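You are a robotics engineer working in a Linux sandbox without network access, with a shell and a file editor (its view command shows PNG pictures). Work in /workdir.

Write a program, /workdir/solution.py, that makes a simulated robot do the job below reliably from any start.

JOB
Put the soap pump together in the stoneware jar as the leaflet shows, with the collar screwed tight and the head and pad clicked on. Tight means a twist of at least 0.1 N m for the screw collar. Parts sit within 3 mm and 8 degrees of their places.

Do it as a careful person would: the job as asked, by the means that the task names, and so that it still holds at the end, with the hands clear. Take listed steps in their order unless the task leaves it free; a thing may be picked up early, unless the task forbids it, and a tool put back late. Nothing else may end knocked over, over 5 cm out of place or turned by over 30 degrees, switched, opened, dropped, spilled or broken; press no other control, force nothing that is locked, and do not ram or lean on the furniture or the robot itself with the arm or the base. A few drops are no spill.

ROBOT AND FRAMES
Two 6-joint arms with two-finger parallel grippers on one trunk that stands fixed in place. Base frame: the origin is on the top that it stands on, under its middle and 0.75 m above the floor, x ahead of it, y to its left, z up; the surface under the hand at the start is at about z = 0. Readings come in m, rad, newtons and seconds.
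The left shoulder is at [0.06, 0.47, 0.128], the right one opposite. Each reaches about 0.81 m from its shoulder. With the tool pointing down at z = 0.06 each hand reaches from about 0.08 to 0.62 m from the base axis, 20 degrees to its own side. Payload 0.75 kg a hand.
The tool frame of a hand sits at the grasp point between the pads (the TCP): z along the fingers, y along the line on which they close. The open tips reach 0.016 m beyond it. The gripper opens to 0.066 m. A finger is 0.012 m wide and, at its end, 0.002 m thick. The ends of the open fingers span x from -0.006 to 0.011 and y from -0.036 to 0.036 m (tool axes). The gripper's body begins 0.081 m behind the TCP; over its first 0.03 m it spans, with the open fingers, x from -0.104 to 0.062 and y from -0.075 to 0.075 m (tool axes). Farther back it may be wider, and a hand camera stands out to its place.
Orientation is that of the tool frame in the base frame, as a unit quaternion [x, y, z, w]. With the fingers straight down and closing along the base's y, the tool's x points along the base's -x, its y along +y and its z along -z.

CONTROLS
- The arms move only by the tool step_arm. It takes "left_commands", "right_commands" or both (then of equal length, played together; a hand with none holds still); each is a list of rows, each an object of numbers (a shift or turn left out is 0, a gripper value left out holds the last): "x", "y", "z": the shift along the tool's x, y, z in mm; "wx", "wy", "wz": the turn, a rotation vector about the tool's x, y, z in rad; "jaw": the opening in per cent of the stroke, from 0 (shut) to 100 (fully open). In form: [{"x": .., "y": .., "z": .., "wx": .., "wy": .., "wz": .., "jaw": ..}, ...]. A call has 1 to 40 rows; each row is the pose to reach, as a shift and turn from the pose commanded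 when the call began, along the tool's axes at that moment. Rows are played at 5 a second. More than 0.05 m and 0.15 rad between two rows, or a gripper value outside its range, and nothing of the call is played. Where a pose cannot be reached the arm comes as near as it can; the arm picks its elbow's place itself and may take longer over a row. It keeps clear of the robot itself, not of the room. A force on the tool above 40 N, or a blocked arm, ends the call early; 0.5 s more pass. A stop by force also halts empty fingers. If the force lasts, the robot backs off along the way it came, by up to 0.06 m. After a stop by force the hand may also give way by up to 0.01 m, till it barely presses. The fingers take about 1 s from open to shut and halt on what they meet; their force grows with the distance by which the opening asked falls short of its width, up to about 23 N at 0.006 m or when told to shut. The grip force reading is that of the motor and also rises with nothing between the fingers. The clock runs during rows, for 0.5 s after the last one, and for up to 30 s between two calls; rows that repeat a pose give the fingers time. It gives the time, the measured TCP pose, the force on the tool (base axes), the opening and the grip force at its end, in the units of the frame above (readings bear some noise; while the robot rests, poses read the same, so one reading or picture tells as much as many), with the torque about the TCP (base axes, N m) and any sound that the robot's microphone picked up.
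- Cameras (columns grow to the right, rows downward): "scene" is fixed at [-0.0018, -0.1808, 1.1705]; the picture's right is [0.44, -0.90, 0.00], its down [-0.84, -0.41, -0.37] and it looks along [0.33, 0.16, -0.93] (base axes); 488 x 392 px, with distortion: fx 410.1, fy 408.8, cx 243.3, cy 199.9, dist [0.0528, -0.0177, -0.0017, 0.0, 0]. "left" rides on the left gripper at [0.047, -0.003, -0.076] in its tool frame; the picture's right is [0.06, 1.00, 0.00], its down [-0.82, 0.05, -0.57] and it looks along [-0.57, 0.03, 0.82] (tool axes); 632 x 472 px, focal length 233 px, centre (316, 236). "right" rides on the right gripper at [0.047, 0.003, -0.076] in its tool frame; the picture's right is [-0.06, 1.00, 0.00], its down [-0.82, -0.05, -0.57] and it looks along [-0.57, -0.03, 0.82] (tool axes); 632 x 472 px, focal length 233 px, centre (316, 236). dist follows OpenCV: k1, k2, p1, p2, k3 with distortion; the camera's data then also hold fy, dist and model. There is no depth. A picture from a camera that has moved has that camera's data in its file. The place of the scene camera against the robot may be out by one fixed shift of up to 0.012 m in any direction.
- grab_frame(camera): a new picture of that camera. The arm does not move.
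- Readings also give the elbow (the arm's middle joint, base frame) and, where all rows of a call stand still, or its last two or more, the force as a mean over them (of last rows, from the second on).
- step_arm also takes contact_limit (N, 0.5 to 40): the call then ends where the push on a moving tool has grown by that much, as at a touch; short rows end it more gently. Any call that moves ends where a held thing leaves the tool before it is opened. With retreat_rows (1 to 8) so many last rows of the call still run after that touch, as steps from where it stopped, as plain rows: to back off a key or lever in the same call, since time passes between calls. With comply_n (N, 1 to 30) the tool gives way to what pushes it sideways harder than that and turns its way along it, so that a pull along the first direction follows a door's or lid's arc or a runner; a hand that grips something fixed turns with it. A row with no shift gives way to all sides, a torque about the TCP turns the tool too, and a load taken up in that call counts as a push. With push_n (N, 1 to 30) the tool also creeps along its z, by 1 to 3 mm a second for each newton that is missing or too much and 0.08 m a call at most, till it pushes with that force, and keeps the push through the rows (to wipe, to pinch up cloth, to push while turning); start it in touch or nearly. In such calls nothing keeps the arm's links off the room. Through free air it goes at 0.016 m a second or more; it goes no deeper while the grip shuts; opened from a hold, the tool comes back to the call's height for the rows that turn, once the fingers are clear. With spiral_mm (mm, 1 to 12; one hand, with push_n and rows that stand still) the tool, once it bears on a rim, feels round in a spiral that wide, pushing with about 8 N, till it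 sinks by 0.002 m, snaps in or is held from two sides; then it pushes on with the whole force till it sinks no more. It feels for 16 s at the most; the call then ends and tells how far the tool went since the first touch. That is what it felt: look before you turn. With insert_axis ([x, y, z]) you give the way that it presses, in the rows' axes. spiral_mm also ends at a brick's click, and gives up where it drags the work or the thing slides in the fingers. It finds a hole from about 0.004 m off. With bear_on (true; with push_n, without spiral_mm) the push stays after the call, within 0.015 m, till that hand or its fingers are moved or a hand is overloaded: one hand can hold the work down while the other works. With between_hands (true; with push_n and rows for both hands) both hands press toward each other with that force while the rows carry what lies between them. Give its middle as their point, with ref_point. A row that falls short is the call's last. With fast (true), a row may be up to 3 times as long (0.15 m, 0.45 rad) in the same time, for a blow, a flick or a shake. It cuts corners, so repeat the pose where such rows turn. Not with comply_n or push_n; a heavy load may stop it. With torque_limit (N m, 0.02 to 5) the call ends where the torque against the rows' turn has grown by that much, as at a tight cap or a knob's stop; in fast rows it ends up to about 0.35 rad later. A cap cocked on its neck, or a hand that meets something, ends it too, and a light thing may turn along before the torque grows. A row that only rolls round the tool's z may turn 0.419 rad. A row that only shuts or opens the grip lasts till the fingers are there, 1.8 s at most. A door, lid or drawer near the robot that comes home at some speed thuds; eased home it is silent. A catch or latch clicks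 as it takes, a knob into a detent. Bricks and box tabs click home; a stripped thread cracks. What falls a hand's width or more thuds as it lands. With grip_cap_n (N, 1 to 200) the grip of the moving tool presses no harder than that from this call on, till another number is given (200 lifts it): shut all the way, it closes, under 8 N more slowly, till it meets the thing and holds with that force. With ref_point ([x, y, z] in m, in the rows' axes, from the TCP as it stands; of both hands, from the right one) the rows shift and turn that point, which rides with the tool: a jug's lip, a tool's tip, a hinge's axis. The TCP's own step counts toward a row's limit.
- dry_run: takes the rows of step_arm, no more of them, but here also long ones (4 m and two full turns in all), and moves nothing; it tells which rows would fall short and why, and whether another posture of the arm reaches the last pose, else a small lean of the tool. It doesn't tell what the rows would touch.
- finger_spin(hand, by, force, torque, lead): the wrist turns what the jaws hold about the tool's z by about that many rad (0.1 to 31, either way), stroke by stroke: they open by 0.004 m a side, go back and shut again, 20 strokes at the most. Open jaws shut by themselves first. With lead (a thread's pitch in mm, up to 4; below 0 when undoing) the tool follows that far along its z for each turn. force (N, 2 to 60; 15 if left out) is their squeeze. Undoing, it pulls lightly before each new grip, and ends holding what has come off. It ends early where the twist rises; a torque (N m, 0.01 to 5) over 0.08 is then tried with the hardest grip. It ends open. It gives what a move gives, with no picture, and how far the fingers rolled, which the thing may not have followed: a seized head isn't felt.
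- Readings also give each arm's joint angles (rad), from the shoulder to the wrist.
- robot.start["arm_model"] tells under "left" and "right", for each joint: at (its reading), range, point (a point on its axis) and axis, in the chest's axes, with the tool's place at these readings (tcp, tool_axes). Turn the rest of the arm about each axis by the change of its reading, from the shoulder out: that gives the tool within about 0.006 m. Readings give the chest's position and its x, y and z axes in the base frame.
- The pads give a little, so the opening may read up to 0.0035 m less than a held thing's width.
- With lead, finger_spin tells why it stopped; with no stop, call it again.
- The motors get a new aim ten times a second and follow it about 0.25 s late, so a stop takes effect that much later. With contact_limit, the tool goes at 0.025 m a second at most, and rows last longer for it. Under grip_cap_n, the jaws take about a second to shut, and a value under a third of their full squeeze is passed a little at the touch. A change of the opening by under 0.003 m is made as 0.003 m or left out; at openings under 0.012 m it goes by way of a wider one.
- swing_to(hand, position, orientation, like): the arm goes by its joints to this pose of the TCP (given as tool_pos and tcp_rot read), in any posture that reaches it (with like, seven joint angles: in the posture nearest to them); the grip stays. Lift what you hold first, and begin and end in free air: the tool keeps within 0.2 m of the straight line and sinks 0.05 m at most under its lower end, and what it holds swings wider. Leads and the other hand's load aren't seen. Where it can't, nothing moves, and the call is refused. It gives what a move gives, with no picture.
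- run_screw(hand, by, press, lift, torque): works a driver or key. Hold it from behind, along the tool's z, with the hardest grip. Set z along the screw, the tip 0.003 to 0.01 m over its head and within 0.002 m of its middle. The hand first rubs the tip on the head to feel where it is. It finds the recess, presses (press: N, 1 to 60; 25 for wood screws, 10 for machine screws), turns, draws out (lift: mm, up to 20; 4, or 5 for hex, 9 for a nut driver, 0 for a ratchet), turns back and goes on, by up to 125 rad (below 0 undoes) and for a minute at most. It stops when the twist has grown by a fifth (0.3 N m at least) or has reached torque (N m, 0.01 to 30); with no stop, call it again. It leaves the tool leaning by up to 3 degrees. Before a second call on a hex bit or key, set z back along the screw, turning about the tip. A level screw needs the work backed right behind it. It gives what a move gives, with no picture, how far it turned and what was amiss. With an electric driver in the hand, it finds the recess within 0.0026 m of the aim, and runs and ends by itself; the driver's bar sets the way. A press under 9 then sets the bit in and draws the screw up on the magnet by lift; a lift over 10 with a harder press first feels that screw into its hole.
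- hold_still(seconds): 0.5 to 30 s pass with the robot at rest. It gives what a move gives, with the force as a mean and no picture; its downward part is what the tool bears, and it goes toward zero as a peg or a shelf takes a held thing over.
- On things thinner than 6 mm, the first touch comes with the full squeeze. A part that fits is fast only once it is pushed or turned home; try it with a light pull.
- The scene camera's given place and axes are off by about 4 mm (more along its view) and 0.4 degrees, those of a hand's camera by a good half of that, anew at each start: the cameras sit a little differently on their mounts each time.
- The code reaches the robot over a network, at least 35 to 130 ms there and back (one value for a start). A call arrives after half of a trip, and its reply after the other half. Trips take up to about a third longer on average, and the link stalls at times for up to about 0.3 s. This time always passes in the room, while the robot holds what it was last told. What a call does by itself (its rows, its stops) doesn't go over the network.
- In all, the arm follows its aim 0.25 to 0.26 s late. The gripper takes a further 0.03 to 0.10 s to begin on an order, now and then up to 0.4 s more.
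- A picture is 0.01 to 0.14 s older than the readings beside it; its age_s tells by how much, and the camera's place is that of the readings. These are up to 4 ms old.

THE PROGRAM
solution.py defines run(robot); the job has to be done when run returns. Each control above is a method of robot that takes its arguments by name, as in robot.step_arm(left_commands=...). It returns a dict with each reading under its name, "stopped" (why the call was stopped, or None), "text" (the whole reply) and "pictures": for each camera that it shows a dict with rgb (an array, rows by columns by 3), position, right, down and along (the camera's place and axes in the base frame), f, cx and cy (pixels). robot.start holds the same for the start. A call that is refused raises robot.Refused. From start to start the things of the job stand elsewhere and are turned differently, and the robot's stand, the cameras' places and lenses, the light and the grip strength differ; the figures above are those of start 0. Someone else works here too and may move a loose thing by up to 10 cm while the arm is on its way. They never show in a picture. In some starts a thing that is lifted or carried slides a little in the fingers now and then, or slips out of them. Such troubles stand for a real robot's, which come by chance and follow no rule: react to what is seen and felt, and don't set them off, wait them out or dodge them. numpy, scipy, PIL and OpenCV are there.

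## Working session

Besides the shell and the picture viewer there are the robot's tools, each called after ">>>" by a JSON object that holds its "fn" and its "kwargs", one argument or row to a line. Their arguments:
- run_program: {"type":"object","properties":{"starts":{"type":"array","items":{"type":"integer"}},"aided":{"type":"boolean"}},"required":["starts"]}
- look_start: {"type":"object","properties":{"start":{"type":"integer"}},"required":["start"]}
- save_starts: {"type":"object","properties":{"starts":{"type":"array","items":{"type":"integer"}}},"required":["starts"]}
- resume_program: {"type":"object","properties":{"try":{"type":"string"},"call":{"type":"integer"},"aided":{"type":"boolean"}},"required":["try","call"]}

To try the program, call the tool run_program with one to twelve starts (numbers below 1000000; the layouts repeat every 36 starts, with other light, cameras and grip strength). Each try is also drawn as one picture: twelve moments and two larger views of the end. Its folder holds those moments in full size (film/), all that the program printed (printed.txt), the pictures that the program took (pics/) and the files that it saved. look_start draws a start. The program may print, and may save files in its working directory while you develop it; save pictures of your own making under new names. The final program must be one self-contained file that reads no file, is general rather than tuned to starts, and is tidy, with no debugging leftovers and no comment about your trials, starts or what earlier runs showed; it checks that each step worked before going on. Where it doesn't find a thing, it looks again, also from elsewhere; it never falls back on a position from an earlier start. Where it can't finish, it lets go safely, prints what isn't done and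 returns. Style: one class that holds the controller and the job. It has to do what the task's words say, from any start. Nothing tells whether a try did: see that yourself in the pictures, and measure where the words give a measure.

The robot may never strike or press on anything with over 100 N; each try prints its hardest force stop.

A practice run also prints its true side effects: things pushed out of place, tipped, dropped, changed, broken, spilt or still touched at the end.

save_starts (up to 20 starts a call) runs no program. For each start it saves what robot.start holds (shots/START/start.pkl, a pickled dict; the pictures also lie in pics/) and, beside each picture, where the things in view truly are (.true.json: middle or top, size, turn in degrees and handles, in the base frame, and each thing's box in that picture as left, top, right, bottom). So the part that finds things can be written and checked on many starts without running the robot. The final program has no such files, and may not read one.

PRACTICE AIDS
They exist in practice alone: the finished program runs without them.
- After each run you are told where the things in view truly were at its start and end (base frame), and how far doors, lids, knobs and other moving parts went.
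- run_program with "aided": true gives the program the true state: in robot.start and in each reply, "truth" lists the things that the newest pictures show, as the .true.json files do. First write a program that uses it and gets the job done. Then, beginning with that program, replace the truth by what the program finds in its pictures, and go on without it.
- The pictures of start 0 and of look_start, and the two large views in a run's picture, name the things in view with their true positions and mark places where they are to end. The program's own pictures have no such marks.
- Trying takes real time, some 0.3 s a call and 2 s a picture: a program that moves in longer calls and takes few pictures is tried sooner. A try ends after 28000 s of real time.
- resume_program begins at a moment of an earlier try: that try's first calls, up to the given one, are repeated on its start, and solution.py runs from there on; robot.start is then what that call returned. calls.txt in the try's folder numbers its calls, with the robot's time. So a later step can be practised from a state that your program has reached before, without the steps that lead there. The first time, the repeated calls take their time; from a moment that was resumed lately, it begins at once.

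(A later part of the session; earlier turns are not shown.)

```bash
cd /workdir; cat src/geom.py
```

```text
"""Put the soap pump together in the stoneware jar, using the left arm and its hand camera."""
import re
from contextlib import suppress
from types import SimpleNamespace as Record

import cv2
import numpy as np
from scipy.spatial import ConvexHull
from scipy.spatial.transform import Rotation

MM = 1e-3
UP = np.array([0., 0., 1.])


# ---------------------------------------------------------------- poses (4 x 4 matrices)

def pose(shift=(0, 0, 0), turn=(0, 0, 0)):
    """Pose from a shift and a rotation vector."""
    T = np.eye(4)
    T[:3, :3] = cv2.Rodrigues(np.array(turn, float))[0]
    T[:3, 3] = shift
    return T


def apply(T, points):
    moved = np.atleast_2d(points) @ np.swapaxes(T[..., :3, :3], -1, -2) + T[..., None, :3, 3]
    return moved[..., 0, :] if np.ndim(points) == 1 else moved


def offset(A, B):
    """Shift and rotation vector that lead from pose B to pose A."""
    turn = A[..., :3, :3] @ np.swapaxes(B[..., :3, :3], -1, -2)
    sine = (turn - np.swapaxes(turn, -1, -2))[..., (2, 0, 1), (1, 2, 0)]
    angle = np.arctan2(np.linalg.norm(sine, axis=-1), np.trace(turn, axis1=-2, axis2=-1) - 1)
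    return np.concatenate([A[..., :3, 3] - B[..., :3, 3], unit(sine) * angle[..., None]], -1)


def nudged(T, step):
    """The pose shifted by step[:3] and turned about its own origin by step[3:]."""
    out = pose(T[:3, 3] + step[:3], step[3:])
    out[:3, :3] = out[:3, :3] @ T[:3, :3]
    return out


def raised(T, height):
    return pose(UP * height) @ T


def turned(angle, about=2):
    return pose(turn=np.eye(3)[about] * angle)


def unit(v):
    return v / np.maximum(np.linalg.norm(v, axis=-1, keepdims=True), 1e-12)


inv = np.linalg.inv


# ---------------------------------------------------------------- shapes (given in mm)

def lathe(profile, shift=(0, 0, 0), turn=(0, 0, 0)):
    """Solid of revolution; the (radius, height) profile goes up the outer wall first."""
    return Record(kind='lathe', profile=np.array(profile, float) * MM, T=pose(np.array(shift) * MM, turn))


def sphere(radius, shift):
    return Record(kind='sphere', radius=radius * MM, T=pose(np.array(shift) * MM))


def hull(corners, lines=()):
    corners = np.array(corners, float) * MM
    planes = np.unique(ConvexHull(corners).equations.round(9), axis=0)
    return Record(kind='hull', corners=corners, planes=planes, lines=np.array(lines, float) * MM, T=np.eye(4))


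def block(x, y, z):
    corners = [(a, b, c) for a in x for b in y for c in z]
    lines = [(corners[i], corners[i | bit]) for i in range(8) for bit in (1, 2, 4) if not i & bit]
    return hull(corners, lines)


def piece_edges(piece, eye, step):
    """Points and tangents on the creases and on the outline of a piece seen from the eye."""
    found = []

    def line(a, b):
        count = int(np.clip(np.linalg.norm(b - a) / step, 1, 80))
        found.append((a + (b - a) * (np.arange(count)[:, None] + .5) / count, np.tile(unit(b - a), (count, 1))))

    def circle(centre, radius, u, v):
        count = int(np.clip(2 * np.pi * radius / step, 12, 120))
        angle = np.arange(count)[:, None] * 2 * np.pi / count
        cos, sin = np.cos(angle), np.sin(angle)
        found.append((centre + radius * (u * cos + v * sin), v * cos - u * sin))

    if piece.kind == 'hull':
        for a, b in piece.lines:
            line(a, b)
    elif piece.kind == 'sphere':
        share = min(piece.radius ** 2 / (eye @ eye), 1)
        u = unit(np.cross(eye, (.3, .5, .8)))
        circle(eye * share, piece.radius * np.sqrt(1 - share), u, np.cross(unit(eye), u))
    else:
        for radius, height in np.unique(piece.profile, axis=0):
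            if radius:
                circle(UP * height, radius, *np.eye(3)[:2])
        bearing, distance = np.arctan2(eye[1], eye[0]), np.hypot(eye[0], eye[1])
        for (r1, z1), (r2, z2) in zip(piece.profile[:-1], piece.profile[1:]):
            if z2 > z1 and abs(reach := r1 + (r2 - r1) / (z2 - z1) * (eye[2] - z1)) < distance:
                for angle in bearing + np.arccos(reach / distance) * np.array([1, -1]):
                    out = np.array([np.cos(angle), np.sin(angle), 0])
                    line(r1 * out + z1 * UP, r2 * out + z2 * UP)
    if not found:
        return np.zeros((0, 3)), np.zeros((0, 3))
    return tuple(np.concatenate(column) for column in zip(*found))


def piece_hits(piece, eye, rays):
    """Distance along each unit ray from the eye to the piece, infinite where it misses."""
    with np.errstate(all='ignore'):
        if piece.kind == 'hull':
            slope = rays @ piece.planes[:, :3].T
            cut = -(piece.planes[:, :3] @ eye + piece.planes[:, 3]) / slope
            enter, leave = np.where(slope < 0, cut, -np.inf).max(1), np.where(slope > 0, cut, np.inf).min(1)
            return np.where((enter < leave) & (enter > 0), enter, np.inf)
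        along = rays @ eye
        if piece.kind == 'sphere':
            return np.nan_to_num(-along - np.sqrt(along ** 2 - eye @ eye + piece.radius ** 2), nan=np.inf)
        out = np.full(len(rays), np.inf)
        near = eye @ eye - along ** 2 < (piece.profile ** 2).sum(1).max()
        if near.any():
            (r1, z1), (dr, dz) = piece.profile[:-1].T, np.diff(piece.profile, axis=0).T
            dx, dy, up = rays[near].T[:, :, None]
            a, b = r1 * dz + (eye[2] - z1) * dr, up * dr
            root = dz * np.sqrt((a * dx - b * eye[0]) ** 2 + (a * dy - b * eye[1]) ** 2
                                - (dz * (eye[0] * dy - eye[1] * dx)) ** 2)
            half = dz ** 2 * (eye[0] * dx + eye[1] * dy) - a * b
            cut = (np.array([root, -root]) - half) / (dz ** 2 * (dx * dx + dy * dy) - b * b)
            r, z = np.hypot(eye[0] + cut * dx, eye[1] + cut * dy) - r1, eye[2] + cut * up - z1
            share = (r * dr + z * dz) / (dr * dr + dz * dz)
            on_wall = (cut > 0) & (share >= 0) & (share <= 1) & (np.abs(r * dz - z * dr) < 1e-9)
            out[near] = np.where(on_wall, cut, np.inf).min((0, 2))
        return out


def hits(things, eye, rays):
    """Distance along each ray to the nearest of the things."""
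    out = np.full(len(rays), np.inf)
    for thing in things:
        for piece in thing.shape:
            T = thing.T @ piece.T
            out = np.minimum(out, piece_hits(piece, (eye - T[:3, 3]) @ T[:3, :3], rays @ T[:3, :3]))
    return out


def gap_to(things, points):
    """Rough signed distance from each point to the things, with their hollows filled."""
    out = np.full(points.shape[:-1], np.inf)
    for thing in things:
        for piece in thing.shape:
            T = thing.T @ piece.T
            local = (points - T[:3, 3]) @ T[:3, :3]
            if piece.kind == 'hull':
                out = np.minimum(out, (local @ piece.planes[:, :3].T + piece.planes[:, 3]).max(-1))
            elif piece.kind == 'sphere':
                out = np.minimum(out, np.linalg.norm(local, axis=-1) - piece.radius)
            else:
                radius, height = np.hypot(local[..., 0], local[..., 1]), local[..., 2]
                for (r1, z1), (r2, z2) in zip(piece.profile[:-1], piece.profile[1:]):
                    if z2 > z1:
                        side = (radius - np.interp(height, (z1, z2), (r1, r2))) * (z2 - z1) / np.hypot(r2 - r1, z2 - z1)
                        out = np.minimum(out, np.maximum(side, np.maximum(z1 - height, height - z2)))
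    return out


def finger_shape(opening, margin=0.):
    """The two wedge fingers in the tool frame, for an opening in metres."""
    front, back, front_root, back_root = np.array([[9, 0, 15.5], [-1.3, -.1, 15.4], [18, 19.06, -28.5], [-17.8, 4.54, -28.5]])
    wedge = [(x, y, 15.5 + margin) for x in (-1.3 - margin, 9 + margin) for y in (-margin, .3 + margin)]
    wedge += [(x, y, -74.5) for x in (-35 - margin, 27.4 + margin) for y in (9.2 - margin, 39 + margin)]
    slide = [(x, y, z) for x in (-31, 32) for y in (9, 70) for z in (-74.5, -49.5)]
    lines = np.array([(front, back), (front, front_root), (back, back_root)])
    half, pieces = np.array([0, opening / 2 / MM, 0]), []
    for side in ((1, 1, 1), (1, -1, 1)):
        pieces += [hull((wedge + half) * side, (lines + half) * side), hull((slide + half) * side)]
    return pieces


# ---------------------------------------------------------------- pictures and edge fitting

def make_view(picture):
    """A picture with its camera pose; the square root evens out the noise of dark and bright."""
    rgb, f, cx, cy = (picture[key] for key in ('rgb', 'f', 'cx', 'cy'))
    if 'dist' in picture:
        given, square = (np.array([[f, 0, cx], [0, fy, cy], [0, 0, 1]]) for fy in (picture['fy'], f))
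        rgb = cv2.undistort(rgb, given, np.array(picture['dist'], float), None, square)
    T = pose(picture['position'])
    u, _, v = np.linalg.svd(np.c_[picture['right'], picture['down'], picture['along']])
    T[:3, :3] = u @ v
    image = cv2.GaussianBlur(np.sqrt(rgb.astype(np.float32) + 4) * 16, (0, 0), .7)
    return Record(rgb=rgb, image=image, glitter=glitter_of(image), T=T, f=f, centre=np.array([cx, cy]) - .5, hand=[], load=[], covered=None)


def glitter_of(image):
    """Strength of small spots and corners, which straight edges lack."""
    return np.sqrt(np.maximum(cv2.cornerMinEigenVal(image.mean(-1), 5), 0))


def project(view, points):
    local = (points - view.T[:3, 3]) @ view.T[:3, :3]
    return local[..., :2] / np.maximum(local[..., 2:], 1e-3) * view.f + view.centre


def rays_through(view, pixels):
    flat = (pixels - view.centre) / view.f
    return unit(np.concatenate([flat, np.ones_like(flat[..., :1])], -1) @ view.T[:3, :3].T)


def in_frame(view, pixels, border=3):
    return (pixels > border).all(-1) & (pixels < np.array(view.rgb.shape[1::-1]) - border - 1).all(-1)


def sample(image, pixels):
    pixels = pixels.astype(np.float32)
    return cv2.remap(image, pixels[..., 0], pixels[..., 1], cv2.INTER_LINEAR, borderMode=cv2.BORDER_REPLICATE)


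def visible_edges(view, thing, others=(), spacing=3):
    """The thing's edge points that the view shows, with pixel normals and their pull in space."""
    eye, found = view.T[:3, 3], []
    for piece in thing.shape:
        T = thing.T @ piece.T
        local = (eye - T[:3, 3]) @ T[:3, :3]
        points, tangents = piece_edges(piece, local, spacing * max(np.linalg.norm(local), .05) / view.f)
        found.append((apply(T, points), tangents @ T[:3, :3].T))
    points, tangents = (np.concatenate(column) for column in zip(*found))
    total = len(points)
    keep = in_frame(view, project(view, points))
    points, tangents = points[keep], tangents[keep]
    distance = np.linalg.norm(points - eye, axis=1)
    keep = hits([thing, *others], eye, (points - eye) / distance[:, None]) > distance - .6 * MM
    points, tangents = points[keep], tangents[keep]
    pixels = project(view, points)
    along = unit(project(view, points + tangents * 1e-5) - pixels)
    normals = np.c_[-along[:, 1], along[:, 0]]
    local = (points - eye) @ view.T[:3, :3]
    pull = np.c_[normals, -(normals * local[:, :2]).sum(1) / local[:, 2]] * (view.f / local[:, 2:])
    return Record(points=points, pixels=pixels, normals=normals, pull=pull @ view.T[:3, :3].T, total=total)


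def edge_peaks(view, edges, reach):
    """Offsets and weights of the picture's edges that cross each edge normal within reach pixels."""
    steps = np.arange(-reach - .5, reach + .51, .5)
    if not len(edges.pixels):
        return np.zeros((0, len(steps) - 4)), np.zeros((0, len(steps) - 4))
    across = edges.pixels[:, None] + steps[:, None] * edges.normals[:, None]
    along = (edges.normals[:, ::-1] * (1, -1))[:, None]
    profile = sum(sample(view.image, across + side * along) for side in (-1, 0, 1)) / 3
    slope = np.linalg.norm(profile[:, 2:] - profile[:, :-2], axis=2)
    before, here, after = slope[:, :-2], slope[:, 1:-1], slope[:, 2:]
    peak = (here > before) & (here >= after) & (here > 1.5)
    shift = .25 * (before - after) / np.minimum(before - 2 * here + after, -1e-6)
    return steps[2:-2] + np.where(peak, shift, 0), np.where(peak, here ** 2 / (here ** 2 + 36), 0)


def solve_edges(slopes, offsets, weights, prior, expected, blur):
    """Robust step that lays edge points on picture edges; also its information and each point's support."""
    step = np.zeros(slopes.shape[1])
    for _ in range(40):
        near = weights * np.exp(-.5 * ((offsets - (slopes @ step)[:, None]) / blur) ** 2)
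        support = near.sum(1)
        trust = support / (support + .08) / max(blur, 1) ** 2
        target = (near * offsets).sum(1) / np.maximum(support, 1e-12)
        information = (slopes.T * trust) @ slopes
        before, step = step, np.linalg.solve(information + prior, slopes.T @ (trust * target) + prior @ expected)
        if blur <= .7 and np.abs(slopes @ (step - before)).max(initial=0) < .01:
            break
        blur = max(.7, blur * .8)
    return step, information, np.minimum(support, 1)


def fit(thing, views, spread, others=(), reaches=(8, 4, 2), spacing=3, floor=None):
    """Move the thing onto its edges in the views, held to where it is by the spread (6 x 6 or 6 sigmas).

    With floor, which gives the height of points over their support, the thing is also made to rest on that.
    Sets its score, the mean support of its edge points, and how many of them were in sight."""
    held, start = inv(spread if np.ndim(spread) == 2 else np.diag(np.square(spread))), thing.T
    for reach in reaches:
        rows, prior, expected = [], held, offset(start, thing.T)
        for view in views:
            edges = visible_edges(view, thing, [*others, *view.hand], spacing)
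            slopes = np.c_[edges.pull, np.cross(edges.points - thing.T[:3, 3], edges.pull)]
            rows.append((slopes, *edge_peaks(view, edges, reach)))
        if floor:
            points = apply(thing.T, thing.outline)
            heights = floor(points) / (.15 * MM)
            slope = np.r_[UP, np.cross(points[heights.argmin()] - thing.T[:3, 3], UP)] / (.15 * MM)
            prior = held + np.outer(slope, slope)
            expected = np.linalg.solve(prior, held @ expected - slope * heights.min())
        step, information, support = solve_edges(*map(np.concatenate, zip(*rows)), prior, expected, reach / 2)
        thing.T = nudged(thing.T, step)
    thing.score, thing.seen = support.sum() / (len(support) + 5), len(support)
    return thing


def outline(shape):
    """Points spread over the creases and walls of a shape."""
    eyes = np.array([(1, 0, 0), (0, 1, 0), (.7, .7, 0), (.7, -.7, 0), (0, 0, 1)])
    points = np.vstack([apply(piece.T, piece_edges(piece, eye, 6 * MM)[0]) for piece in shape for eye in eyes])
    return np.unique(points.round(4), axis=0)


def best_of(things):
    return max(things, key=lambda thing: thing.score)


def peaks(values, count, apart):
    """Indices of the highest local maxima of a map that lie some cells apart."""
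    values = values.astype(np.float32)
    top = np.argwhere(values >= cv2.dilate(values, np.ones((2 * apart + 1,) * 2, np.uint8)))
    return [tuple(index) for index in top[np.argsort(-values[tuple(top.T)])[:count]]]


def flat(shift, turn):
    """Spread of a thing that stands flat on its support."""
    return [shift, shift, 1e-5, 1e-5, 1e-5, turn]


def spread_about(frame, sigmas, T):
    """Spread of the pose T of a thing that may shift along, and turn about, the axes of a frame."""
    effect = np.kron(np.eye(2), frame[:3, :3])
    effect[:3, 3:] = np.cross(frame[:3, :3].T, (T - frame)[:3, 3]).T
    return effect * np.square(sigmas) @ effect.T


def variant(thing, T):
    """A copy of the thing at another pose."""
    return Record(**{**vars(thing), 'T': T})


def tilt(T):
    return np.arccos(np.clip(T[..., 2, 2], -1, 1))


def heading(T):
    return np.arctan2(T[..., 1, 0], T[..., 0, 0])


def wrapped(angle):
    return (angle + np.pi) % (2 * np.pi) - np.pi


def angles(step, start=0, stop=360):
    return np.radians(np.arange(start, stop, step))
```

```bash
cd /workdir; cat src/dev.py tools/stub.py tools/layouts.py tools/ed.py tools/lg.sh tools/build.py; cat solution.py
```

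```text
"""Development harness: wraps the job class with logging, picture crops and checkpoints."""
import pickle,time,os,sys,traceback,json
from job import *
import job as J
from devlib import crop,sheet,NAMES
np.set_printoptions(precision=1,suppress=True,linewidth=200)
LOG=open('log.txt','w') if os.getcwd().count('/runs/') else sys.stdout
def P(*a): print(*a,file=LOG,flush=True)
class Rec:
    def __init__(s,robot,n=0): s.r=robot; s.start=robot.start; s.Refused=robot.Refused; s.n=n; s.truth={}; s.tt(robot.start); s.t=0; s.spent={}
    def tt(s,r):
        for t in r.get('truth') or []: s.truth[t['name']]=t
    def __getattr__(s,k):
        def f(**a):
            s.n+=1; t0=time.time(); r=getattr(s.r,k)(**a); s.spent[k]=s.spent.get(k,0)+time.time()-t0; s.tt(r); s.t=r.get('time',s.t)
            L=[l for l in r['text'].split('\n') if l and not l.startswith(('time','left_','right_','chest','left joints','right joints','stops so far'))]
            if k!='grab_frame' and (L or r.get('stopped')): P('     [%d %s]'%(s.n,k),[l[:130] for l in L])
            return r
        return f
def deg(a): return np.round(np.degrees(a)).astype(int)
class Dev(Job):
    ims=[]; verbose=False
    def __init__(s,robot): super().__init__(Rec(robot))
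    def rel(s,T): return (T[:3,3]-s.jar.T[:3,3])*1e3
    def tru(s,p):
        t=s.robot.truth.get(NAMES[p.name]); j=s.robot.truth.get('stoneware jar')
        if not t: return ''
        return 'TRUE c%s foot %.0f tilt %s yaw %s'%((np.array(t['centre'][:2])-(j['centre'][:2] if j else 0))*1e3,t['foot_top_z'][0]*1e3-7,t['tilt'],t['yaw'])
    def pic(s,v,things,c,half,text): s.ims.append(crop(v,things,c,half,260,text,s.built()+[s.board]))
    def calibrate(s,v):
        super().calibrate(v)
        if (v.support<.4 or v.surprise>25) and s.white is not None: P('     cal %.2f %.0f'%(v.support,v.surprise))
    def locate(s,p,*a,**k):
        n=s.looks; t=time.time(); super().locate(p,*a,**k); P('  located',p.name,s.rel(p.T),'tilt',deg(tilt(p.T)),'looks +%d %.0fs'%(s.looks-n,time.time()-t),s.tru(p))
    def search(s,p):
        g=super().search(p); P('     search',p.name,' '.join('%d+%d=%d'%(f.edges*100,f.contrast*100,f.score*100) for f in g[:4])); return g
    def match(s,*a,**k):
        s.last=super().match(*a,**k); return s.last
    def confirm(s,p,v):
        T=p.T; ok=super().confirm(p,v); P('  confirm',p.name,ok,(apply(p.T,p.middle)-apply(T,p.middle))*1e3,'tilt',deg(tilt(p.T)),'%.2f+%.2f'%(s.last.edges,s.last.contrast))
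        s.pic(v,[p],apply(p.T,p.middle),max(.03,p.height*.7),p.name+' hover'); return ok
    def plan_grasp(s,p):
        h,r=super().plan_grasp(p); P('  plan',p.name,'lean',deg(np.pi-tilt(h))*int(np.sign(h[2,0]+1e-9)),'slant',deg(np.pi-tilt(p.T@h)),'STAGE' if r is not None else ''); return h,r
    def grasp(s,p,h):
        try: super().grasp(p,h)
        finally: P('  grasp gap %.1f'%(s.opening*1e3),offset(p.grip,inv(h))[:3]*1e3 if p.grip is not None else '','call',s.robot.n)
    def fit_held(s,v):
        p=s.held; g=p.grip; super().fit_held(v); f=fit(variant(p,v.tool@p.grip),[v],[1e-6]*6,s.built(),(2,),2)
        P('  in hand',offset(p.grip,g)[:3]*1e3,deg(offset(p.grip,g)[3:]),'%.2f'%f.score); s.v=v
    def lead_in(s,p,*a):
        b=s.base_of(p); P('  mouth',(s.mouth_of(p)-s.jar.T[:3,3])*1e3,'%.2f'%getattr(b,'score',0),'call',s.robot.n)
        s.pic(s.v,[variant(p,s.v.tool@p.grip),b],s.mouth_of(p)+UP*.01,.045,p.name+' over'); s.trace=[]
        try: return super().lead_in(p,*a)
        finally: P('  led',' '.join(s.trace)); s.trace=None
    trace=None
    def follow(s,path,free=True):
        super().follow(path,free)
        if s.trace is not None:
            d=((s.tool@s.held.grip)[:3,3]-s.mouth_of(s.held))*1e3; g=((s.chain(path[-1]).tool@s.held.grip)[:3,3]-s.mouth_of(s.held))*1e3
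            s.trace.append('(%.1f %.1f)'%tuple(d[:2]) if free else '%.0f/%.0f'%(-d[2],-g[2]))
    def twist_at(s,aim):
        v,s.verbose=s.verbose,False; r=super().twist_at(aim); s.verbose=v; s.tw.append('%d/%d'%(r*100,s.push)); return r
    tw=[]
    def shove(s,p,f,lead):
        s.shoving=p
        try: return super().shove(p,f,lead)
        finally: s.shoving=None
    shoving=None
    def stroke(s,q,free):
        z=s.tool[2,3]; s.tw.clear(); off=(s.tool-s.jar.T)[:2,3]*1e3; r=super().stroke(q,free); t=' '.join(s.tw); s.tw.clear(); j=c=None
        if s.robot.truth: s.robot.grab_frame(camera='scene'); j=s.robot.truth['stoneware jar']; c=s.tru(s.parts['collar'])
        P('     stroke',off,t,'| sank %.1f free %.2f'%((z-s.tool[2,3])*1e3,np.median(free)),j and (j['centre'][:2],j['yaw']),c); return r
    def find_mount(s,views):
        m=super().find_mount(views); P('  mount',offset(m,MOUNT)[:3]*1e3); return m
    def check_jar(s,v):
        T=s.jar.T
        try: return super().check_jar(v)
        finally:
            if s.jar.T is not T: P('!! jar shifted',(s.jar.T-T)[:3,3]*1e3,'true',s.robot.truth.get('stoneware jar',{}).get('centre'),s.jar.T[:2,3].round(4))
    def fell_off(s,p):
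        r=super().fell_off(p); P('!! not seen; fell off:',r); return r
    goal=None
    def read_label(s,v):
        r=super().read_label(v); P('     label',deg(r.bearing),'%.2f'%r.score); return r
    def bore_profile(s,v):
        r=super().bore_profile(v); P('     bore',np.round(r*100).astype(int),'' if s.bore is None else '%.2f'%np.abs(r-s.bore).max()); return r
    def recover(s,p):
        P('!! TROUBLE call',s.robot.n,traceback.format_exc().strip().split('\n')[-1],'<',[l.split()[-1] for l in traceback.format_exc().split('\n') if l.startswith('  File') and 'dev.py' not in l][1:],s.tru(p)); s.save('trouble%d'%s.robot.n)
        try: return super().recover(p)
        except Exception: P('!! in recover',traceback.format_exc().strip().split('\n')[-1]); raise
    def send(s,aims):
        r=super().send(aims)
        if s.shoving: s.trace.append('%.0f@%.0fN'%(s.depth_of(s.shoving)*1e3,s.push))
        elif s.verbose=='press': s.pr.append('%.1f@%.0f'%((apply(s.tool,TIP)-s.jar.T[:3,3])[2]*1e3,s.push))
        if s.robot.t>2000: raise KeyboardInterrupt('time')
        return r
    def loud(s,name,p):
        P('  '+name,p.name,'call',s.robot.n); s.verbose=name; s.pr=[]
        try: return getattr(super(),name)(p)
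        finally:
            s.verbose=False
            if s.pr: P('     ',' '.join(s.pr))
    def press(s,p): return s.loud('press',p)
    def screw(s,p): return s.loud('screw',p)
    def turn_to_front(s,p): return s.loud('turn_to_front',p)
    def inspect(s,p):
        r=super().inspect(p); v=s.views[-1]
        if p.T is not None and not p.sunk:
            m=super().match(p,p.T,s.views[-2:],0,0,(2,),False)
            P('  inspect',p.name,r,s.rel(p.T),'tilt',deg(tilt(p.T)),'yaw',deg(heading(p.T)) if p.keyed else '','%.2f+%.2f n%d'%(m.edges,m.contrast,m.seen),s.tru(p))
        else: P('  inspect',p.name,r,s.tru(p))
        s.pic(v,[p] if p.T is not None else [],apply(s.over_jar(p.seat),UP*p.height) if p.name not in('tube','ball','spring') else s.mouth_of(p),.022 if p.name in('tube','ball','spring') else .035,p.name+' set'); return r
    def find_front(s):
        r=super().find_front(); P('  front',deg(s.front),'TRUE',s.robot.truth.get('stoneware jar',{}).get('yaw')); s.save('front'); return r
    def assemble(s,p):
        P('>>',p.name,'call',s.robot.n,'t=%.0f'%s.robot.t,'real %.0f'%(time.time()-s.t0)); r=super().assemble(p); s.save(p.name); return r
    def begin(s):
        super().begin(); s.save('begin')
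    def save(s,name):
        d={k:v for k,v in s.__dict__.items() if k not in('robot','views','v','last')}
        d['views']=[Record(**{k:x for k,x in vars(v).items() if k not in('image','glitter')}) for v in s.views]
        d['parts']={n:{k:x for k,x in vars(p).items() if k not in('holds','fouls','shape','outline')} for n,p in s.parts.items()}; d['held']=s.held and s.held.name
        pickle.dump((s.robot.n,d,s.robot.truth),open(f'ck_{name}.pkl','wb')); P('== ck',name,s.robot.n)
    def done(s):
        for i in range(0,len(s.ims),24): sheet(s.ims[i:i+24],'sheet%d.png'%(i//24),6)
def restore(path,robot=None,cls=Dev):
    n,d,t=pickle.load(open(path,'rb')); s=object.__new__(cls); s.__dict__.update(d); s.t0=time.time()
    if robot: s.robot=Rec(robot,n); s.robot.truth.update(t)
    else: s.robot=Record(truth=t,n=n)
    s.parts={r[0]:make_part(*r) for r in STEPS}
    for n,p in s.parts.items():
        for k in('T','grip','since','on_jar','pressed','turns','tries','clicks','tight'):
            if k in d['parts'][n]: setattr(p,k,d['parts'][n][k])
    s.front_seen=d.get('front_seen',s.front is not None); s.front=np.pi if s.front is None else s.front
    s.held=s.parts.get(d['held']); s.bore=d.get('bore'); s.clicks=d.get('clicks',0)
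    for v in s.views: v.load=getattr(v,'load',[])
    for v in s.views: v.image=cv2.GaussianBlur(np.sqrt(v.rgb.astype(np.float32)+4)*16,(0,0),.7); v.glitter=glitter_of(v.image)
    return s
def go(robot,ck=None,only=None,again=None):
    s=restore(ck,robot) if ck else Dev(robot); s.t0=time.time()
    try:
        if not ck and only is None: s.run()
        else:
            if not ck: s.begin()
            for n in only: s.assemble(s.parts[n])
        P('FINAL',' | '.join('%s %s'%(p.name,s.tru(p)[5:]) for p in s.parts.values()),'jar',s.robot.truth.get('stoneware jar',{}).get('yaw'))
    except BaseException: P(traceback.format_exc()[-600:]); s.save('fail')
    finally: P('end call',s.robot.n,'real %.0f cpu %.0f'%(time.time()-s.t0,time.process_time()),{k:round(v) for k,v in s.robot.spent.items()}); s.done()
import sys; sys.path.insert(0,'/workdir/src')
from dev import go
def run(robot): go(robot)
import sys,pickle,json,time; sys.path.insert(0,'/workdir/src')
from job import *
from devlib import *
def layout(i,side=1):
    st=pickle.load(open(f'/workdir/shots/{i}/start.pkl','rb')); s=Job(Record(start=st)); T={}
    for c in ('scene','left','right'):
        for t in json.load(open(f'/workdir/shots/{i}/pics/000_{c}.true.json'))['things']: T[t['name']]=t
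    b=np.r_[np.array(T['pump barrel']['centre'][:2])-[.075,.16],0] if 'pump barrel' in T else np.r_[np.array(T['piston']['centre'][:2])+[.095,.165],0]
    s.board=Record(name='board',shape=BOARD,T=pose(b)); s.jar=Record(name='jar',shape=JAR,T=pose(b+[.02,0,.007]),height=.118); s.front=np.pi
    for n,p in s.parts.items():
        if NAMES[n] not in T: continue
        t=T[NAMES[n]]; c=np.array(t['centre']); a=np.radians(t['yaw']); tl=np.radians(t['tilt'])
        if n=='ball': R=np.eye(4)
        elif n=='head': R=turned(a-np.pi/2)@turned(side*np.pi/2,0)
        elif tl>1.2: R=turned(a)@turned(np.pi/2,0)
        else:
            d=(c-b)[:2]; k=(np.abs(d)-BOARD_HALF).argmax(); out=np.eye(3)[k]*np.sign(d[k]); R=pose(turn=np.cross(UP,out)*tl)@turned(a-np.pi/2)
        p.T=s.laid(p,R,c)
        if n in('barrel','tube','seal') or tl>.1 and n!='head': p.T=pose(c)@R@pose(-p.middle)
    return s
def sub(path,a,b,cnt=1):
    t=open(path).read(); assert a in t,(path,a); open(path,'w').write(t.replace(a,b,cnt))
def cut(path,start,end,new):
    t=open(path).read(); i=t.index(start); j=t.index(end,i) if end else len(t); open(path,'w').write(t[:i]+new+t[j:])
G,Pp,A,F,J,D=['/workdir/src/%s.py'%n for n in('geom','parts','arm','find','job','dev')]
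#!/bin/bash
# condensed log: only what is unusual, plus head/pad/collar
grep -v "^== \|^  located.*looks +0\|^  mouth\|^  in hand\|^     bore\|^  grasp gap\|^     search" $1/log.txt | sed 's/stopped in row.*at \(4.\) N.*/STOP \1/; s/ TRUE / T /; s/  */ /g' | cut -c1-${2:-170}
"""Concatenate src/*.py into one solution file: python tools/build.py [out]"""
import sys,re
S='/workdir/src/'
def after(n): return open(S+n+'.py').read().split('#--\n',1)[1].rstrip('\n')+'\n'
t=open(S+'geom.py').read().rstrip('\n')+'\n\n\n'+after('parts')
t+='\n\n# ---------------------------------------------------------------- the controller\n\nclass PumpBuilder:\n    """Calibrates the left arm by its hand camera, finds the parts and builds them into the jar one by one."""\n\n'
t+=after('arm')+'\n'+after('find')+'\n'+after('job')+'\n\ndef run(robot):\n    PumpBuilder(robot).run()\n'
out=sys.argv[1] if len(sys.argv)>1 else '/workdir/solution.py'
open(out,'w').write(t); compile(t,out,'exec'); print(out,t.count('\n'),'lines')
import sys; sys.path.insert(0,'/workdir/src')
from dev import *
def run(robot):
    k=int(open('/tmp/cnt').read()); open('/tmp/cnt','w').write(str(k+1))
    op,dy=[(16,1.2),(13,1.2),(16,-1.2),(13,0)][k]
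    s=restore('/workdir/runs/031_start50/ck_seal.pkl',robot); s.note(robot.start); s.aim=s.q.copy(); s.jaw=100.; s.swing(s.q); p=s.parts['seal']
    s.random=np.random.default_rng(k)
    p.T=s.over_jar(p.seat+.004); s.inspect(p)
    tool=s.upright_tool(p,apply(p.T,UP*.0118))@pose(-TIP)@pose((0,dy*MM,0)); s.jaw=op/66*100
    s.travel(raised(tool,.01)); s.move(raised(tool,2.5*MM),MM)
    ims=[]
    def pics(t):
        v=s.snap(); s.set_camera(v,s.tool@s.mount); c=s.over_jar(.12)[:3,3]
        ims.append(crop(v,[],c,.03,260,t))
    pics('%d %.1f'%(op,dy))
    s.follow(path:=s.line_to(tool),free=False); out=[]
    for force in (3,6.5,10,13):
        aim=s.bearing_down(path[-1],force); s.send(list(np.linspace(s.aim,aim,4)[1:])+[aim]*2)
        t='%s %.0fN'%((apply(s.tool,TIP)-s.jar.T[:3,3])*1e3,s.push); pics(t); print(t,s.opening,s.tru(p))
    s.withdraw(raised(tool,(s.tool-tool)[2,3])); pics('after'); print(op,dy,s.tru(p))
    sheet(ims,'/workdir/view/s%d.png'%k,6)
```

```bash
cd /workdir; python tools/build.py; bash tools/lg.sh runs/031_start51 330 | grep -v "confirm .* True" | sed -n 1,75p; for r in runs/038* runs/039* runs/040*; do echo $r; cat $r/printed.txt | head -8; done
```

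```text
/workdir/solution.py 1589 lines
 mount [ 0.7 -0.1 -0.5]
>> seal call 17 t=54 real 129
 plan seal lean 0 slant 3 
 led (-0.8 -0.1) (0.6 -0.0) (0.7 0.0) (0.9 -0.1) (-0.4 -0.6) (-0.2 -0.3) 1/4 2/7 3/9
 inspect seal True [ 0.5 0.7 115.8] tilt 6 yaw 0.73+0.50 n393 T c[1. 0.] foot 113 tilt 5 yaw 180.0
 press seal call 41
 138.1@2 130.4@2 128.8@3 127.9@4 123.6@5 123.4@18 141.9@-3
 inspect seal True [ -0.3 -0.1 112.9] tilt 8 yaw 0.67+0.46 n423 T c[0. 0.] foot 109 tilt 7 yaw -179.0
 press seal call 51
 133.9@1 127.5@1 126.8@4 123.2@1 118.9@8 118.9@19 139.5@-3
 inspect seal True [ -0.3 -0.2 112.3] tilt 5 yaw 0.61+0.51 n429 T c[0. 0.] foot 110 tilt 6 yaw -179.0
>> barrel call 61 t=181 real 312
 plan barrel lean 0 slant 1 
 led (-0.7 -0.3) (0.2 0.7) 3/2 7/7 13/12 18/17 22/22 28/27 33/32 38/37 43/42 47/47 52/52 57/56
 inspect barrel True [-0.8 -1.5 64.3] tilt 2 yaw 0.64+0.34 n263 T c[-1. -1.] foot 62 tilt 5 yaw -98.0
 press barrel call 89
 [96 step_arm] ['stopped in row 1 (left hand): the force on the tool passed its limit at 91 N (the readings are from after the stop); the commanded']
 138.4@3 130.7@2 129.8@5 128.9@4 127.5@10 127.0@15 130.4@-2
!! TROUBLE call 96 RuntimeError: the arm was stopped: stopped in row 1 (left hand): the force on the tool passed its limit at 91 N (the readings are from after the stop); the commanded pose is now the measured one < ['finish', 'press', 'withdraw', 'follow'] T c[0. 0.] foot 62 tilt 0 yaw -95.0
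 inspect barrel True [-0.8 -0.3 62.6] tilt 1 yaw 0.69+0.33 n220 T c[0. 0.] foot 62 tilt 0 yaw -95.0
>> tube call 101 t=257 real 464
 plan tube lean 0 slant 1 
 led (1.6 3.1) (-0.2 -0.1) 3/4 8/9 14/14 19/19 23/24 29/29 34/34 39/39 43/44 48/49 55/54 58/59 60/60
 inspect tube True T c[0. 1.] foot 15 tilt 1 yaw -47.0
>> ball call 133 t=318 real 565
 plan ball lean -30 slant 30 
 led (-0.6 -0.1) (-0.4 -1.0) 3/3
 inspect ball True T c[0. 0.] foot 76 tilt 115 yaw 168.0
>> spring call 152 t=362 real 641
 plan spring lean 60 slant 28 
 led (1.5 -0.2) (1.2 0.7) (0.2 0.9) (0.9 -1.2) (0.2 -0.1) 4/4 9/9 13/13
 inspect spring True T c[0. 1.] foot 81 tilt 179 yaw -121.0
>> piston call 177 t=420 real 751
 plan piston lean 0 slant 1 
 led (-3.3 -1.5) (0.2 0.0) 3/4 6/7
 inspect piston True [ 0.2 0.2 119.1] tilt 0 yaw 0.69+0.54 n220 T c[0. 0.] foot 118 tilt 0 yaw -89.0
 press piston call 197
 189.9@2 183.1@2 183.3@-2 181.5@6 181.5@8 181.5@7 180.4@12 175.6@13 172.0@21 189.1@-3
 inspect piston True [ -0.5 0.6 109.9] tilt 1 yaw 0.69+0.47 n169 T c[-1. 0.] foot 109 tilt 1 yaw -89.0
>> guide call 210 t=496 real 872
 plan guide lean 30 slant 31 
 led (1.4 -0.3) (0.4 0.2) -1/3 -1/6 (0.7 1.1) (1.8 1.5) -1/2 -0/6 (0.2 0.5) -1/3 -0/6 (0.6 -0.1) (0.4 -0.9) -1/3 -1/5 (1.2 1.0) (1.7 0.0) -1/2 -0/6 (-2.5 0.6) (-2.8 -0.1) -1/3 -1/5 (0.1 -1.1) (3.6 0.5) -1/2 -0/6 (1.7 1.6) (1.4 2.0) -1/3 -0/6 (-0.3 -0.5) (-3.6 -0.8) (0.1 0.6)
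!! TROUBLE call 256 RuntimeError: the guide would not go in < ['put_on', 'lead_in'] T c[0. 2.] foot 179 tilt 4 yaw 85.0
 led (-0.6 0.2) (0.7 -0.4) (1.3 -0.3) (-0.1 -0.0) -2/2 0/5 13/7 11/12 17/17 23/22 26/27 31/32 35/37 35/42 (1.1 1.4) (3.0 0.2) 34/37 35/40 35/42 (2.7 3.6) (2.4 2.8) 34/38 36/41 36/42 (1.4 2.4) (2.7 0.9) 35/37 36/42 (4.0 1.4) (3.9 1.6) 35/39 36/41 (-0.2 5.5) (0.2 1.8) 35/39 37/41 37/44 (1.8 0.2) (1.4 -0.1) 37/40 37/43 (3.9 1.4) (3
!! TROUBLE call 307 RuntimeError: the guide would not go in < ['put_on', 'lead_in'] T c[-1. 1.] foot 169 tilt 42 yaw 56.0
!! jar shifted [ 3.8 -3. 0. ] true [0.334, 0.166, 0.066] [0.3 0.2]
!! TROUBLE call 313 RuntimeError: the jar had to be found again < ['put_on', 'check_jar'] T c[-85. -94.] foot 145 tilt 34 yaw 106.0
 plan guide lean 0 slant 1 
 confirm guide False [-0.1 1.7 -4.6] tilt 10 0.14+0.11
 located guide [ -73.6 -113. 0.5] tilt 1 looks +3 19s T c[ -73. -112.] foot 0 tilt 0 yaw -138.0
 plan guide lean 0 slant 1 
 led (-2.0 -0.7) (-0.4 -0.6) (-0.5 1.0) (0.5 0.4) (0.8 0.0) (-0.1 -0.7) 5/4 9/9 14/14 18/19 24/24 28/29 33/34 35/39 36/41 (0.2 1.7) 36/39 36/42 (0.5 1.0) (-1.1 -0.8) 35/39 36/42 (1.1 0.9) (1.1 0.7) 36/39 36/42 (-1.1 1.0) 37/39 41/44 42/48 (1.1 -0.0) (1.2 -0.4) 41/45 41/47 (0.8 1.2) (1.4 1.3) 41/44 42/48 (-1.1 1.8) (-0.3 0.7) 41/
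!! TROUBLE call 388 RuntimeError: the guide would not go in < ['put_on', 'lead_in'] T c[-3. 2.] foot 179 tilt 14 yaw -135.0
!! jar shifted [ 1. -3.6 0. ] true [0.336, 0.163, 0.066] [0.3 0.2]
 led (1.5 -1.2) (0.2 -1.9) (-0.8 0.6) (0.6 -0.4) (-1.0 -0.1) (-0.0 0.1) 4/4 8/9 13/14 18/19 21/24 25/28 30/31 33/36 34/39 35/41 (-0.9 1.1) 34/38 35/41 36/42 (-0.4 0.4) (-0.2 0.0) 34/39 34/40 (1.6 -0.7) (1.8 0.3) 33/37 34/39 35/40 (-1.4 2.3) (-2.2 1.7) 34/38 36/41 37/43 (-0.4 -0.6) (-0.2 -0.6) 35/40 35/41 (2.5 -2.1) (0.1 1.4) 36/
!! TROUBLE call 441 RuntimeError: the guide would not go in < ['put_on', 'lead_in'] T c[0. 0.] foot 181 tilt 1 yaw -152.0
 led (0.9 -0.3) (0.4 0.2) 3/3 8/8 12/13 17/18 21/23 28/28 30/33 33/37 34/40 35/41 (-0.9 1.0) 35/38 35/41 (-1.0 -0.8) 34/38 34/40 (1.0 0.8) 34/37 35/41 (-2.4 1.3) (-2.5 1.1) 34/38 35/41 36/42 (-0.0 -0.3) (1.1 -0.8) 34/39 35/41 (-1.5 2.6) (-0.9 3.2) 36/38 36/42 (-1.8 -0.0) (-1.5 -0.4) 34/39 35/41 (2.1 -0.1) (-0.3 0.0)
!! TROUBLE call 485 RuntimeError: the guide would not go in < ['put_on', 'lead_in'] T c[-1. 0.] foot 184 tilt 1 yaw -142.0
 plan guide lean 0 slant 1 
 led (-2.4 -1.0) (-0.4 -0.0) (-0.6 0.8) (-0.2 0.4) 5/3 10/8 16/13 21/18 24/23 29/28 34/33 34/38 35/41 (-1.2 -1.5) (-1.1 -1.6) 34/38 34/40 (0.0 -0.8) (0.0 -0.3) 35/37 35/41 (-2.2 -0.3) (-3.5 -1.7) 35/38 36/42 (0.9 -1.5) (1.4 -1.3) 34/39 35/41 (-5.2 2.5) (-1.5 -2.0) 36/38 37/42 (-0.1 -1.8) 35/40 35/41 (1.9 0.4) (1.1 0.7) 35/38 35/
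!! TROUBLE call 545 RuntimeError: the guide would not go in < ['put_on', 'lead_in'] T c[2. 2.] foot 183 tilt 0 yaw 20.0
 led (-1.8 0.3) (-0.8 -1.2) (-0.2 -0.1) 3/4 9/9 15/14 19/19 23/24 28/29 34/34 35/39 35/41 (-0.9 -1.0) 34/38 34/40 (0.2 -0.4) (-1.0 0.9) 35/37 35/41 (-2.4 -0.2) (-2.3 -0.5) 35/38 35/41 (0.5 -2.0) 34/38 34/40 (-4.6 0.6) (-3.4 0.8) 36/37 37/42 37/43 (-1.3 -0.6) (-1.0 -1.9) 35/40 35/41 (0.1 -1.1) (-1.0 -0.3) 35/38 35/41 (-4.8 0.7) (
!! TROUBLE call 591 RuntimeError: the guide would not go in < ['put_on', 'lead_in'] T c[2. 3.] foot 182 tilt 0 yaw 11.0
FINAL seal c[0. 0.] foot 110 tilt 0 yaw -175.0 | barrel c[ 0. -1.] foot 62 tilt 0 yaw -94.0 | tube c[0. 0.] foot 15 tilt 1 yaw -76.0 | ball c[-8. 10.] foot 76 tilt 113 yaw 162.0 | spring c[ 1. -1.] foot 81 tilt 179 yaw -121.0 | piston c[ 10. -20.] foot 111 tilt 55 yaw -114.0 | guide c[ -74. -120.] foot 0 tilt 0 yaw 1.0 | collar 
end call 600 real 2745 cpu 85 {'swing_to': 3, 'step_arm': 2594, 'grab_frame': 39}
runs/038_start50
[ -0.2   0.3 124.3] 3N 0.0158 TRUE c[ 0. -1.] foot 113 tilt 2 yaw -141.0
[ -0.7   0.6 122. ] 7N 0.0158 TRUE c[0. 0.] foot 113 tilt 2 yaw -141.0
[ -0.9   0.5 119.8] 15N 0.0154 TRUE c[0. 0.] foot 112 tilt 2 yaw -141.0
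[ -1.    0.9 117.4] 16N 0.0152 TRUE c[0. 0.] foot 110 tilt 1 yaw -140.0
16 1.2 TRUE c[0. 0.] foot 110 tilt 1 yaw -140.0
runs/039_start50
[ -1.5  -0.4 124.1] 1N 0.013 TRUE c[ 0. -1.] foot 113 tilt 3 yaw -141.0
[ -1.4  -0.5 119.6] 7N 0.0126 TRUE c[0. 0.] foot 113 tilt 2 yaw -141.0
[ -1.4  -0.7 117.3] 14N 0.0124 TRUE c[0. 0.] foot 111 tilt 4 yaw -142.0
[ -1.5  -0.6 115.3] 20N 0.0122 TRUE c[0. 0.] foot 110 tilt 4 yaw -142.0
13 1.2 TRUE c[0. 0.] foot 110 tilt 4 yaw -142.0
runs/040_start50
[ -1.5  -1.7 126.6] 8N 0.016 TRUE c[ 0. -1.] foot 113 tilt 4 yaw -141.0
[ -2.2  -0.9 122.8] 6N 0.016 TRUE c[-1. -1.] foot 109 tilt 8 yaw -142.0
[ -1.9  -0.1 119.3] 14N 0.0152 TRUE c[-1. -1.] foot 110 tilt 7 yaw -142.0
[ -1.5  -0.2 118. ] 21N 0.0146 TRUE c[-1. -1.] foot 110 tilt 4 yaw -142.0
16 -1.2 TRUE c[-1. -1.] foot 110 tilt 4 yaw -142.0
```

```bash
cd /workdir; grep -h "inspect barrel\|press barrel" runs/02[5-9]*/log.txt runs/03[01]*/log.txt | cut -c1-150 | head -50; echo; grep -h "inspect guide" runs/02[5-9]*/log.txt runs/03[01]*/log.txt | cut -c1-150 | head -20; echo;  grep -h "inspect piston" runs/02[5-9]*/log.txt runs/03[01]*/log.txt | cut -c1-150 | head -40
```

```text
  inspect barrel True [-0.6 -0.  62.2] tilt 1 yaw  0.64+0.53 n268 TRUE c[0. 1.] foot 62 tilt 1 yaw -144.0
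  press barrel call 101
  inspect barrel True [-0.2 -0.2 62.6] tilt 0 yaw  0.63+0.56 n253 TRUE c[0. 1.] foot 62 tilt 0 yaw -144.0
  inspect barrel True [-0.3 -0.6 62.3] tilt 1 yaw  0.66+0.49 n262 TRUE c[0. 0.] foot 62 tilt 0 yaw -102.0
  press barrel call 90
  inspect barrel True [-0.1 -0.4 62.4] tilt 0 yaw  0.66+0.36 n249 TRUE c[0. 0.] foot 62 tilt 0 yaw -102.0
  inspect barrel True [-1.3 -0.4 62.4] tilt 1 yaw  0.77+0.47 n258 TRUE c[-1.  0.] foot 62 tilt 0 yaw -50.0
  press barrel call 91
  inspect barrel True [-0.1 -0.3 62.4] tilt 0 yaw  0.73+0.52 n250 TRUE c[-1.  0.] foot 62 tilt 0 yaw -50.0
  inspect barrel True [ 0.8  0.4 64. ] tilt 1 yaw  0.52+0.51 n257 TRUE c[0. 1.] foot 63 tilt 2 yaw -122.0
  press barrel call 108
  inspect barrel True [ 0.1 -0.6 62.4] tilt 1 yaw  0.56+0.30 n228 TRUE c[0. 0.] foot 62 tilt 0 yaw -122.0
  inspect barrel True [ 0.3  2.6 64.8] tilt 3 yaw  0.71+0.33 n257 TRUE c[1. 2.] foot 62 tilt 5 yaw -80.0
  press barrel call 95
  inspect barrel True [ 0.5 -0.1 62.6] tilt 0 yaw  0.76+0.38 n252 TRUE c[1. 0.] foot 62 tilt 0 yaw -80.0
  inspect barrel True [-0.6 -0.3 62.4] tilt 0 yaw  0.66+0.22 n262 TRUE c[-1.  0.] foot 62 tilt 0 yaw 179.0
  press barrel call 105
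  inspect barrel True [-0.9 -0.1 62.5] tilt 1 yaw  0.66+0.40 n253 TRUE c[-1.  0.] foot 62 tilt 0 yaw 179.0
  inspect barrel True [-0.3 -0.7 62.9] tilt 0 yaw  0.69+0.53 n254 TRUE c[-1.  0.] foot 62 tilt 0 yaw -102.0
  press barrel call 75
  inspect barrel True [-1.  -0.7 62.3] tilt 1 yaw  0.72+0.40 n245 TRUE c[-1.  0.] foot 62 tilt 0 yaw -102.0
  inspect barrel True [-0.3  1.2 62.5] tilt 1 yaw  0.69+0.39 n258 TRUE c[0. 1.] foot 62 tilt 0 yaw -100.0
  press barrel call 107
  inspect barrel True [ 0.2 -0.1 62.7] tilt 1 yaw  0.66+0.40 n246 TRUE c[0. 1.] foot 62 tilt 0 yaw -100.0
  inspect barrel True [-0.5  0.5 62.4] tilt 1 yaw  0.74+0.53 n256 TRUE c[-1.  0.] foot 62 tilt 0 yaw -102.0
  press barrel call 117
  inspect barrel True [-1.1 -0.5 62.7] tilt 1 yaw  0.73+0.41 n248 TRUE c[-1.  0.] foot 62 tilt 0 yaw -102.0
  inspect barrel True [-0.8 -1.5 64.3] tilt 2 yaw  0.64+0.34 n263 TRUE c[-1. -1.] foot 62 tilt 5 yaw -98.0
  press barrel call 89
  inspect barrel True [-0.8 -0.3 62.6] tilt 1 yaw  0.69+0.33 n220 TRUE c[0. 0.] foot 62 tilt 0 yaw -95.0

  inspect guide True [ -0.8   0.4 121.5] tilt 1 yaw  0.57+0.51 n295 TRUE c[-1.  0.] foot 121 tilt 0 yaw 48.0
  inspect guide True [ -0.6   0.  121.1] tilt 1 yaw  0.59+0.70 n274 TRUE c[-1. -1.] foot 121 tilt 0 yaw 39.0
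  inspect guide True [  0.9  -0.8 121.1] tilt 1 yaw  0.51+0.56 n276 TRUE c[ 1. -1.] foot 121 tilt 0 yaw -66.0
  inspect guide True [  0.4   0.3 121.2] tilt 1 yaw  0.70+0.74 n290 TRUE c[0. 0.] foot 121 tilt 0 yaw -11.0
  inspect guide True [ -0.5   0.4 121.1] tilt 1 yaw  0.55+0.68 n288 TRUE c[-1.  0.] foot 121 tilt 0 yaw -23.0
  inspect guide True [ -0.3  -0.5 121.4] tilt 0 yaw  0.62+0.63 n284 TRUE c[ 0. -1.] foot 121 tilt 0 yaw -169.0
  inspect guide True [  0.2   0.3 121.2] tilt 0 yaw  0.63+0.67 n275 TRUE c[0. 1.] foot 121 tilt 0 yaw 73.0
  inspect guide True [ -0.   -0.3 121.6] tilt 1 yaw  0.65+0.54 n282 TRUE c[0. 0.] foot 121 tilt 0 yaw -121.0

  inspect piston True [ -0.5   0.  118.6] tilt 1 yaw  0.60+0.60 n227 TRUE c[-1.  0.] foot 118 tilt 1 yaw -60.0
  inspect piston True [ -1.    0.  109.6] tilt 1 yaw  0.66+0.44 n172 TRUE c[-1.  0.] foot 109 tilt 1 yaw -60.0
  inspect piston True [  0.2   0.1 119.1] tilt 1 yaw  0.66+0.38 n216 TRUE c[ 0. -1.] foot 118 tilt 1 yaw -50.0
  inspect piston True [ -0.5   0.1 109.3] tilt 1 yaw  0.67+0.51 n161 TRUE c[0. 0.] foot 109 tilt 1 yaw -50.0
  inspect piston True [  0.9  -1.  118.6] tilt 0 yaw  0.55+0.58 n215 TRUE c[ 1. -1.] foot 118 tilt 0 yaw -91.0
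  inspect piston True [  1.1  -0.6 109.1] tilt 2 yaw  0.58+0.44 n166 TRUE c[ 1. -1.] foot 109 tilt 2 yaw -91.0
  inspect piston True [  0.2  -0.4 110.8] tilt 2 yaw  0.74+0.54 n170 TRUE c[0. 0.] foot 109 tilt 2 yaw -48.0
  inspect piston True [ -0.   -0.4 110.5] tilt 2 yaw  0.77+0.51 n170 TRUE c[0. 0.] foot 109 tilt 2 yaw -48.0
  inspect piston True [ -1.1   0.3 119.2] tilt 0 yaw  0.62+0.57 n222 TRUE c[-1.  0.] foot 119 tilt 0 yaw -119.0
  inspect piston True [ -0.7   0.  109.3] tilt 1 yaw  0.66+0.41 n163 TRUE c[-1.  1.] foot 109 tilt 1 yaw -119.0
  inspect piston True [ -0.7  -0.5 120.5] tilt 0 yaw  0.70+0.56 n219 TRUE c[-1. -1.] foot 120 tilt 0 yaw -80.0
  inspect piston True [ -1.2  -0.3 109.8] tilt 1 yaw  0.69+0.51 n162 TRUE c[-1.  0.] foot 109 tilt 1 yaw -80.0
  inspect piston True [  0.4   0.1 119.2] tilt 0 yaw  0.69+0.59 n220 TRUE c[0. 1.] foot 118 tilt 0 yaw -140.0
  inspect piston True [ -0.    0.3 109.6] tilt 1 yaw  0.70+0.41 n162 TRUE c[0. 1.] foot 109 tilt 1 yaw -140.0
  inspect piston True [  0.2  -0.7 119.8] tilt 1 yaw  0.71+0.56 n221 TRUE c[ 0. -1.] foot 119 tilt 1 yaw -130.0
  inspect piston True [ -0.8  -0.5 109.6] tilt 1 yaw  0.72+0.37 n164 TRUE c[-1. -1.] foot 109 tilt 1 yaw -130.0
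  inspect piston True [  0.2   0.2 119.1] tilt 0 yaw  0.69+0.54 n220 TRUE c[0. 0.] foot 118 tilt 0 yaw -89.0
  inspect piston True [ -0.5   0.6 109.9] tilt 1 yaw  0.69+0.47 n169 TRUE c[-1.  0.] foot 109 tilt 1 yaw -89.0
```

```bash
cd /workdir; grep -h -A0 "^  mouth\|^>> " runs/02[67]*/log.txt runs/031*/log.txt | awk '/^>>/{n=$2} /mouth/{print n, $(NF-2)}' | sort | awk '{a[$1]=a[$1]" "$2} END{for(k in a) print k, a[k]}'; grep -h "^  mouth\|^>> " runs/031_start51/log.txt | tail -9; cat tools/srch.py
```

```text
barrel  0.54 0.56 0.59 0.63 0.63 0.65 0.66 0.67
guide  0.19 0.22 0.23 0.33 0.48 0.49 0.62 0.63 0.63 0.66 0.71 0.76 0.76
pad  0.43 0.54 0.63
ball  0.56 0.63 0.69 0.74 0.75 0.76 0.78 0.81
piston  0.56 0.68 0.69 0.69 0.70 0.72 0.73
tube  0.59 0.66 0.68 0.70 0.70 0.71 0.72 0.75
spring  0.64 0.65 0.69 0.69 0.69 0.70 0.73 0.75 0.76 0.77 0.78
seal  0.00 0.00 0.00 0.00 0.00 0.00 0.00 0.00
head  0.39 0.61 0.76
sleeve  0.52 0.55 0.75 0.81
collar  0.45 0.56 0.58 0.61 0.70
  mouth [ -0.5   0.4 126.1] 0.70 call 188
>> guide call 210 t=496 real 872
  mouth [ -1.1   0.1 171.8] 0.66 call 222
  mouth [ -1.1  -0.6 171.7] 0.48 call 260
  mouth [ -0.9  -0.8 171.7] 0.23 call 342
  mouth [  0.2  -0.2 171.7] 0.33 call 392
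  mouth [  1.1  -0.5 171.6] 0.49 call 445
  mouth [  0.7   0.7 171.6] 0.22 call 502
  mouth [  1.6   0.9 171.6] 0.19 call 549
"""offline search test on stored checkpoints: python tools/srch.py srcdir"""
import sys,glob; sys.path.insert(0,'/workdir/'+sys.argv[1])
from dev import *
import dev; dev.P=lambda *a:None
files=sorted(glob.glob('/workdir/runs/02[5-9]*/ck_begin.pkl')+glob.glob('/workdir/runs/0[3-9]*/ck_begin.pkl'))+['/workdir/runs/031_start48/ck_trouble274.pkl','/workdir/runs/031_start48/ck_trouble335.pkl']
good=bad=0; t0=time.time()
for f in files:
    s=restore(f); out=[]; tr=s.robot.truth; j=tr['stoneware jar']['centre']
    for n in (['collar'] if 'trouble' in f else ['ball','spring','guide','collar','sleeve','head']):
        p=s.parts[n]; keep=p.T; p.T=None
        if NAMES[n] not in tr: continue
        g=s.search(p); p.T=keep; c=np.array(tr[NAMES[n]]['centre'][:2])-j[:2]
        if not g: out.append(n+' none'); bad+=1; continue
        d=np.linalg.norm((apply(g[0].T,p.middle)-s.jar.T[:3,3])[:2]-c)*1e3; ok=d<(12 if n in('head','sleeve') else 8) and g[0].score>(.58 if n=='ball' else .68)
        good+=ok; bad+=not ok; out.append('%s%s %.0fmm %.2f'%('' if ok else '!!',n,d,g[0].score))
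    print(f.split('/')[3],' | '.join(out),flush=True)
print(good,bad,'%.0fs'%(time.time()-t0))
```

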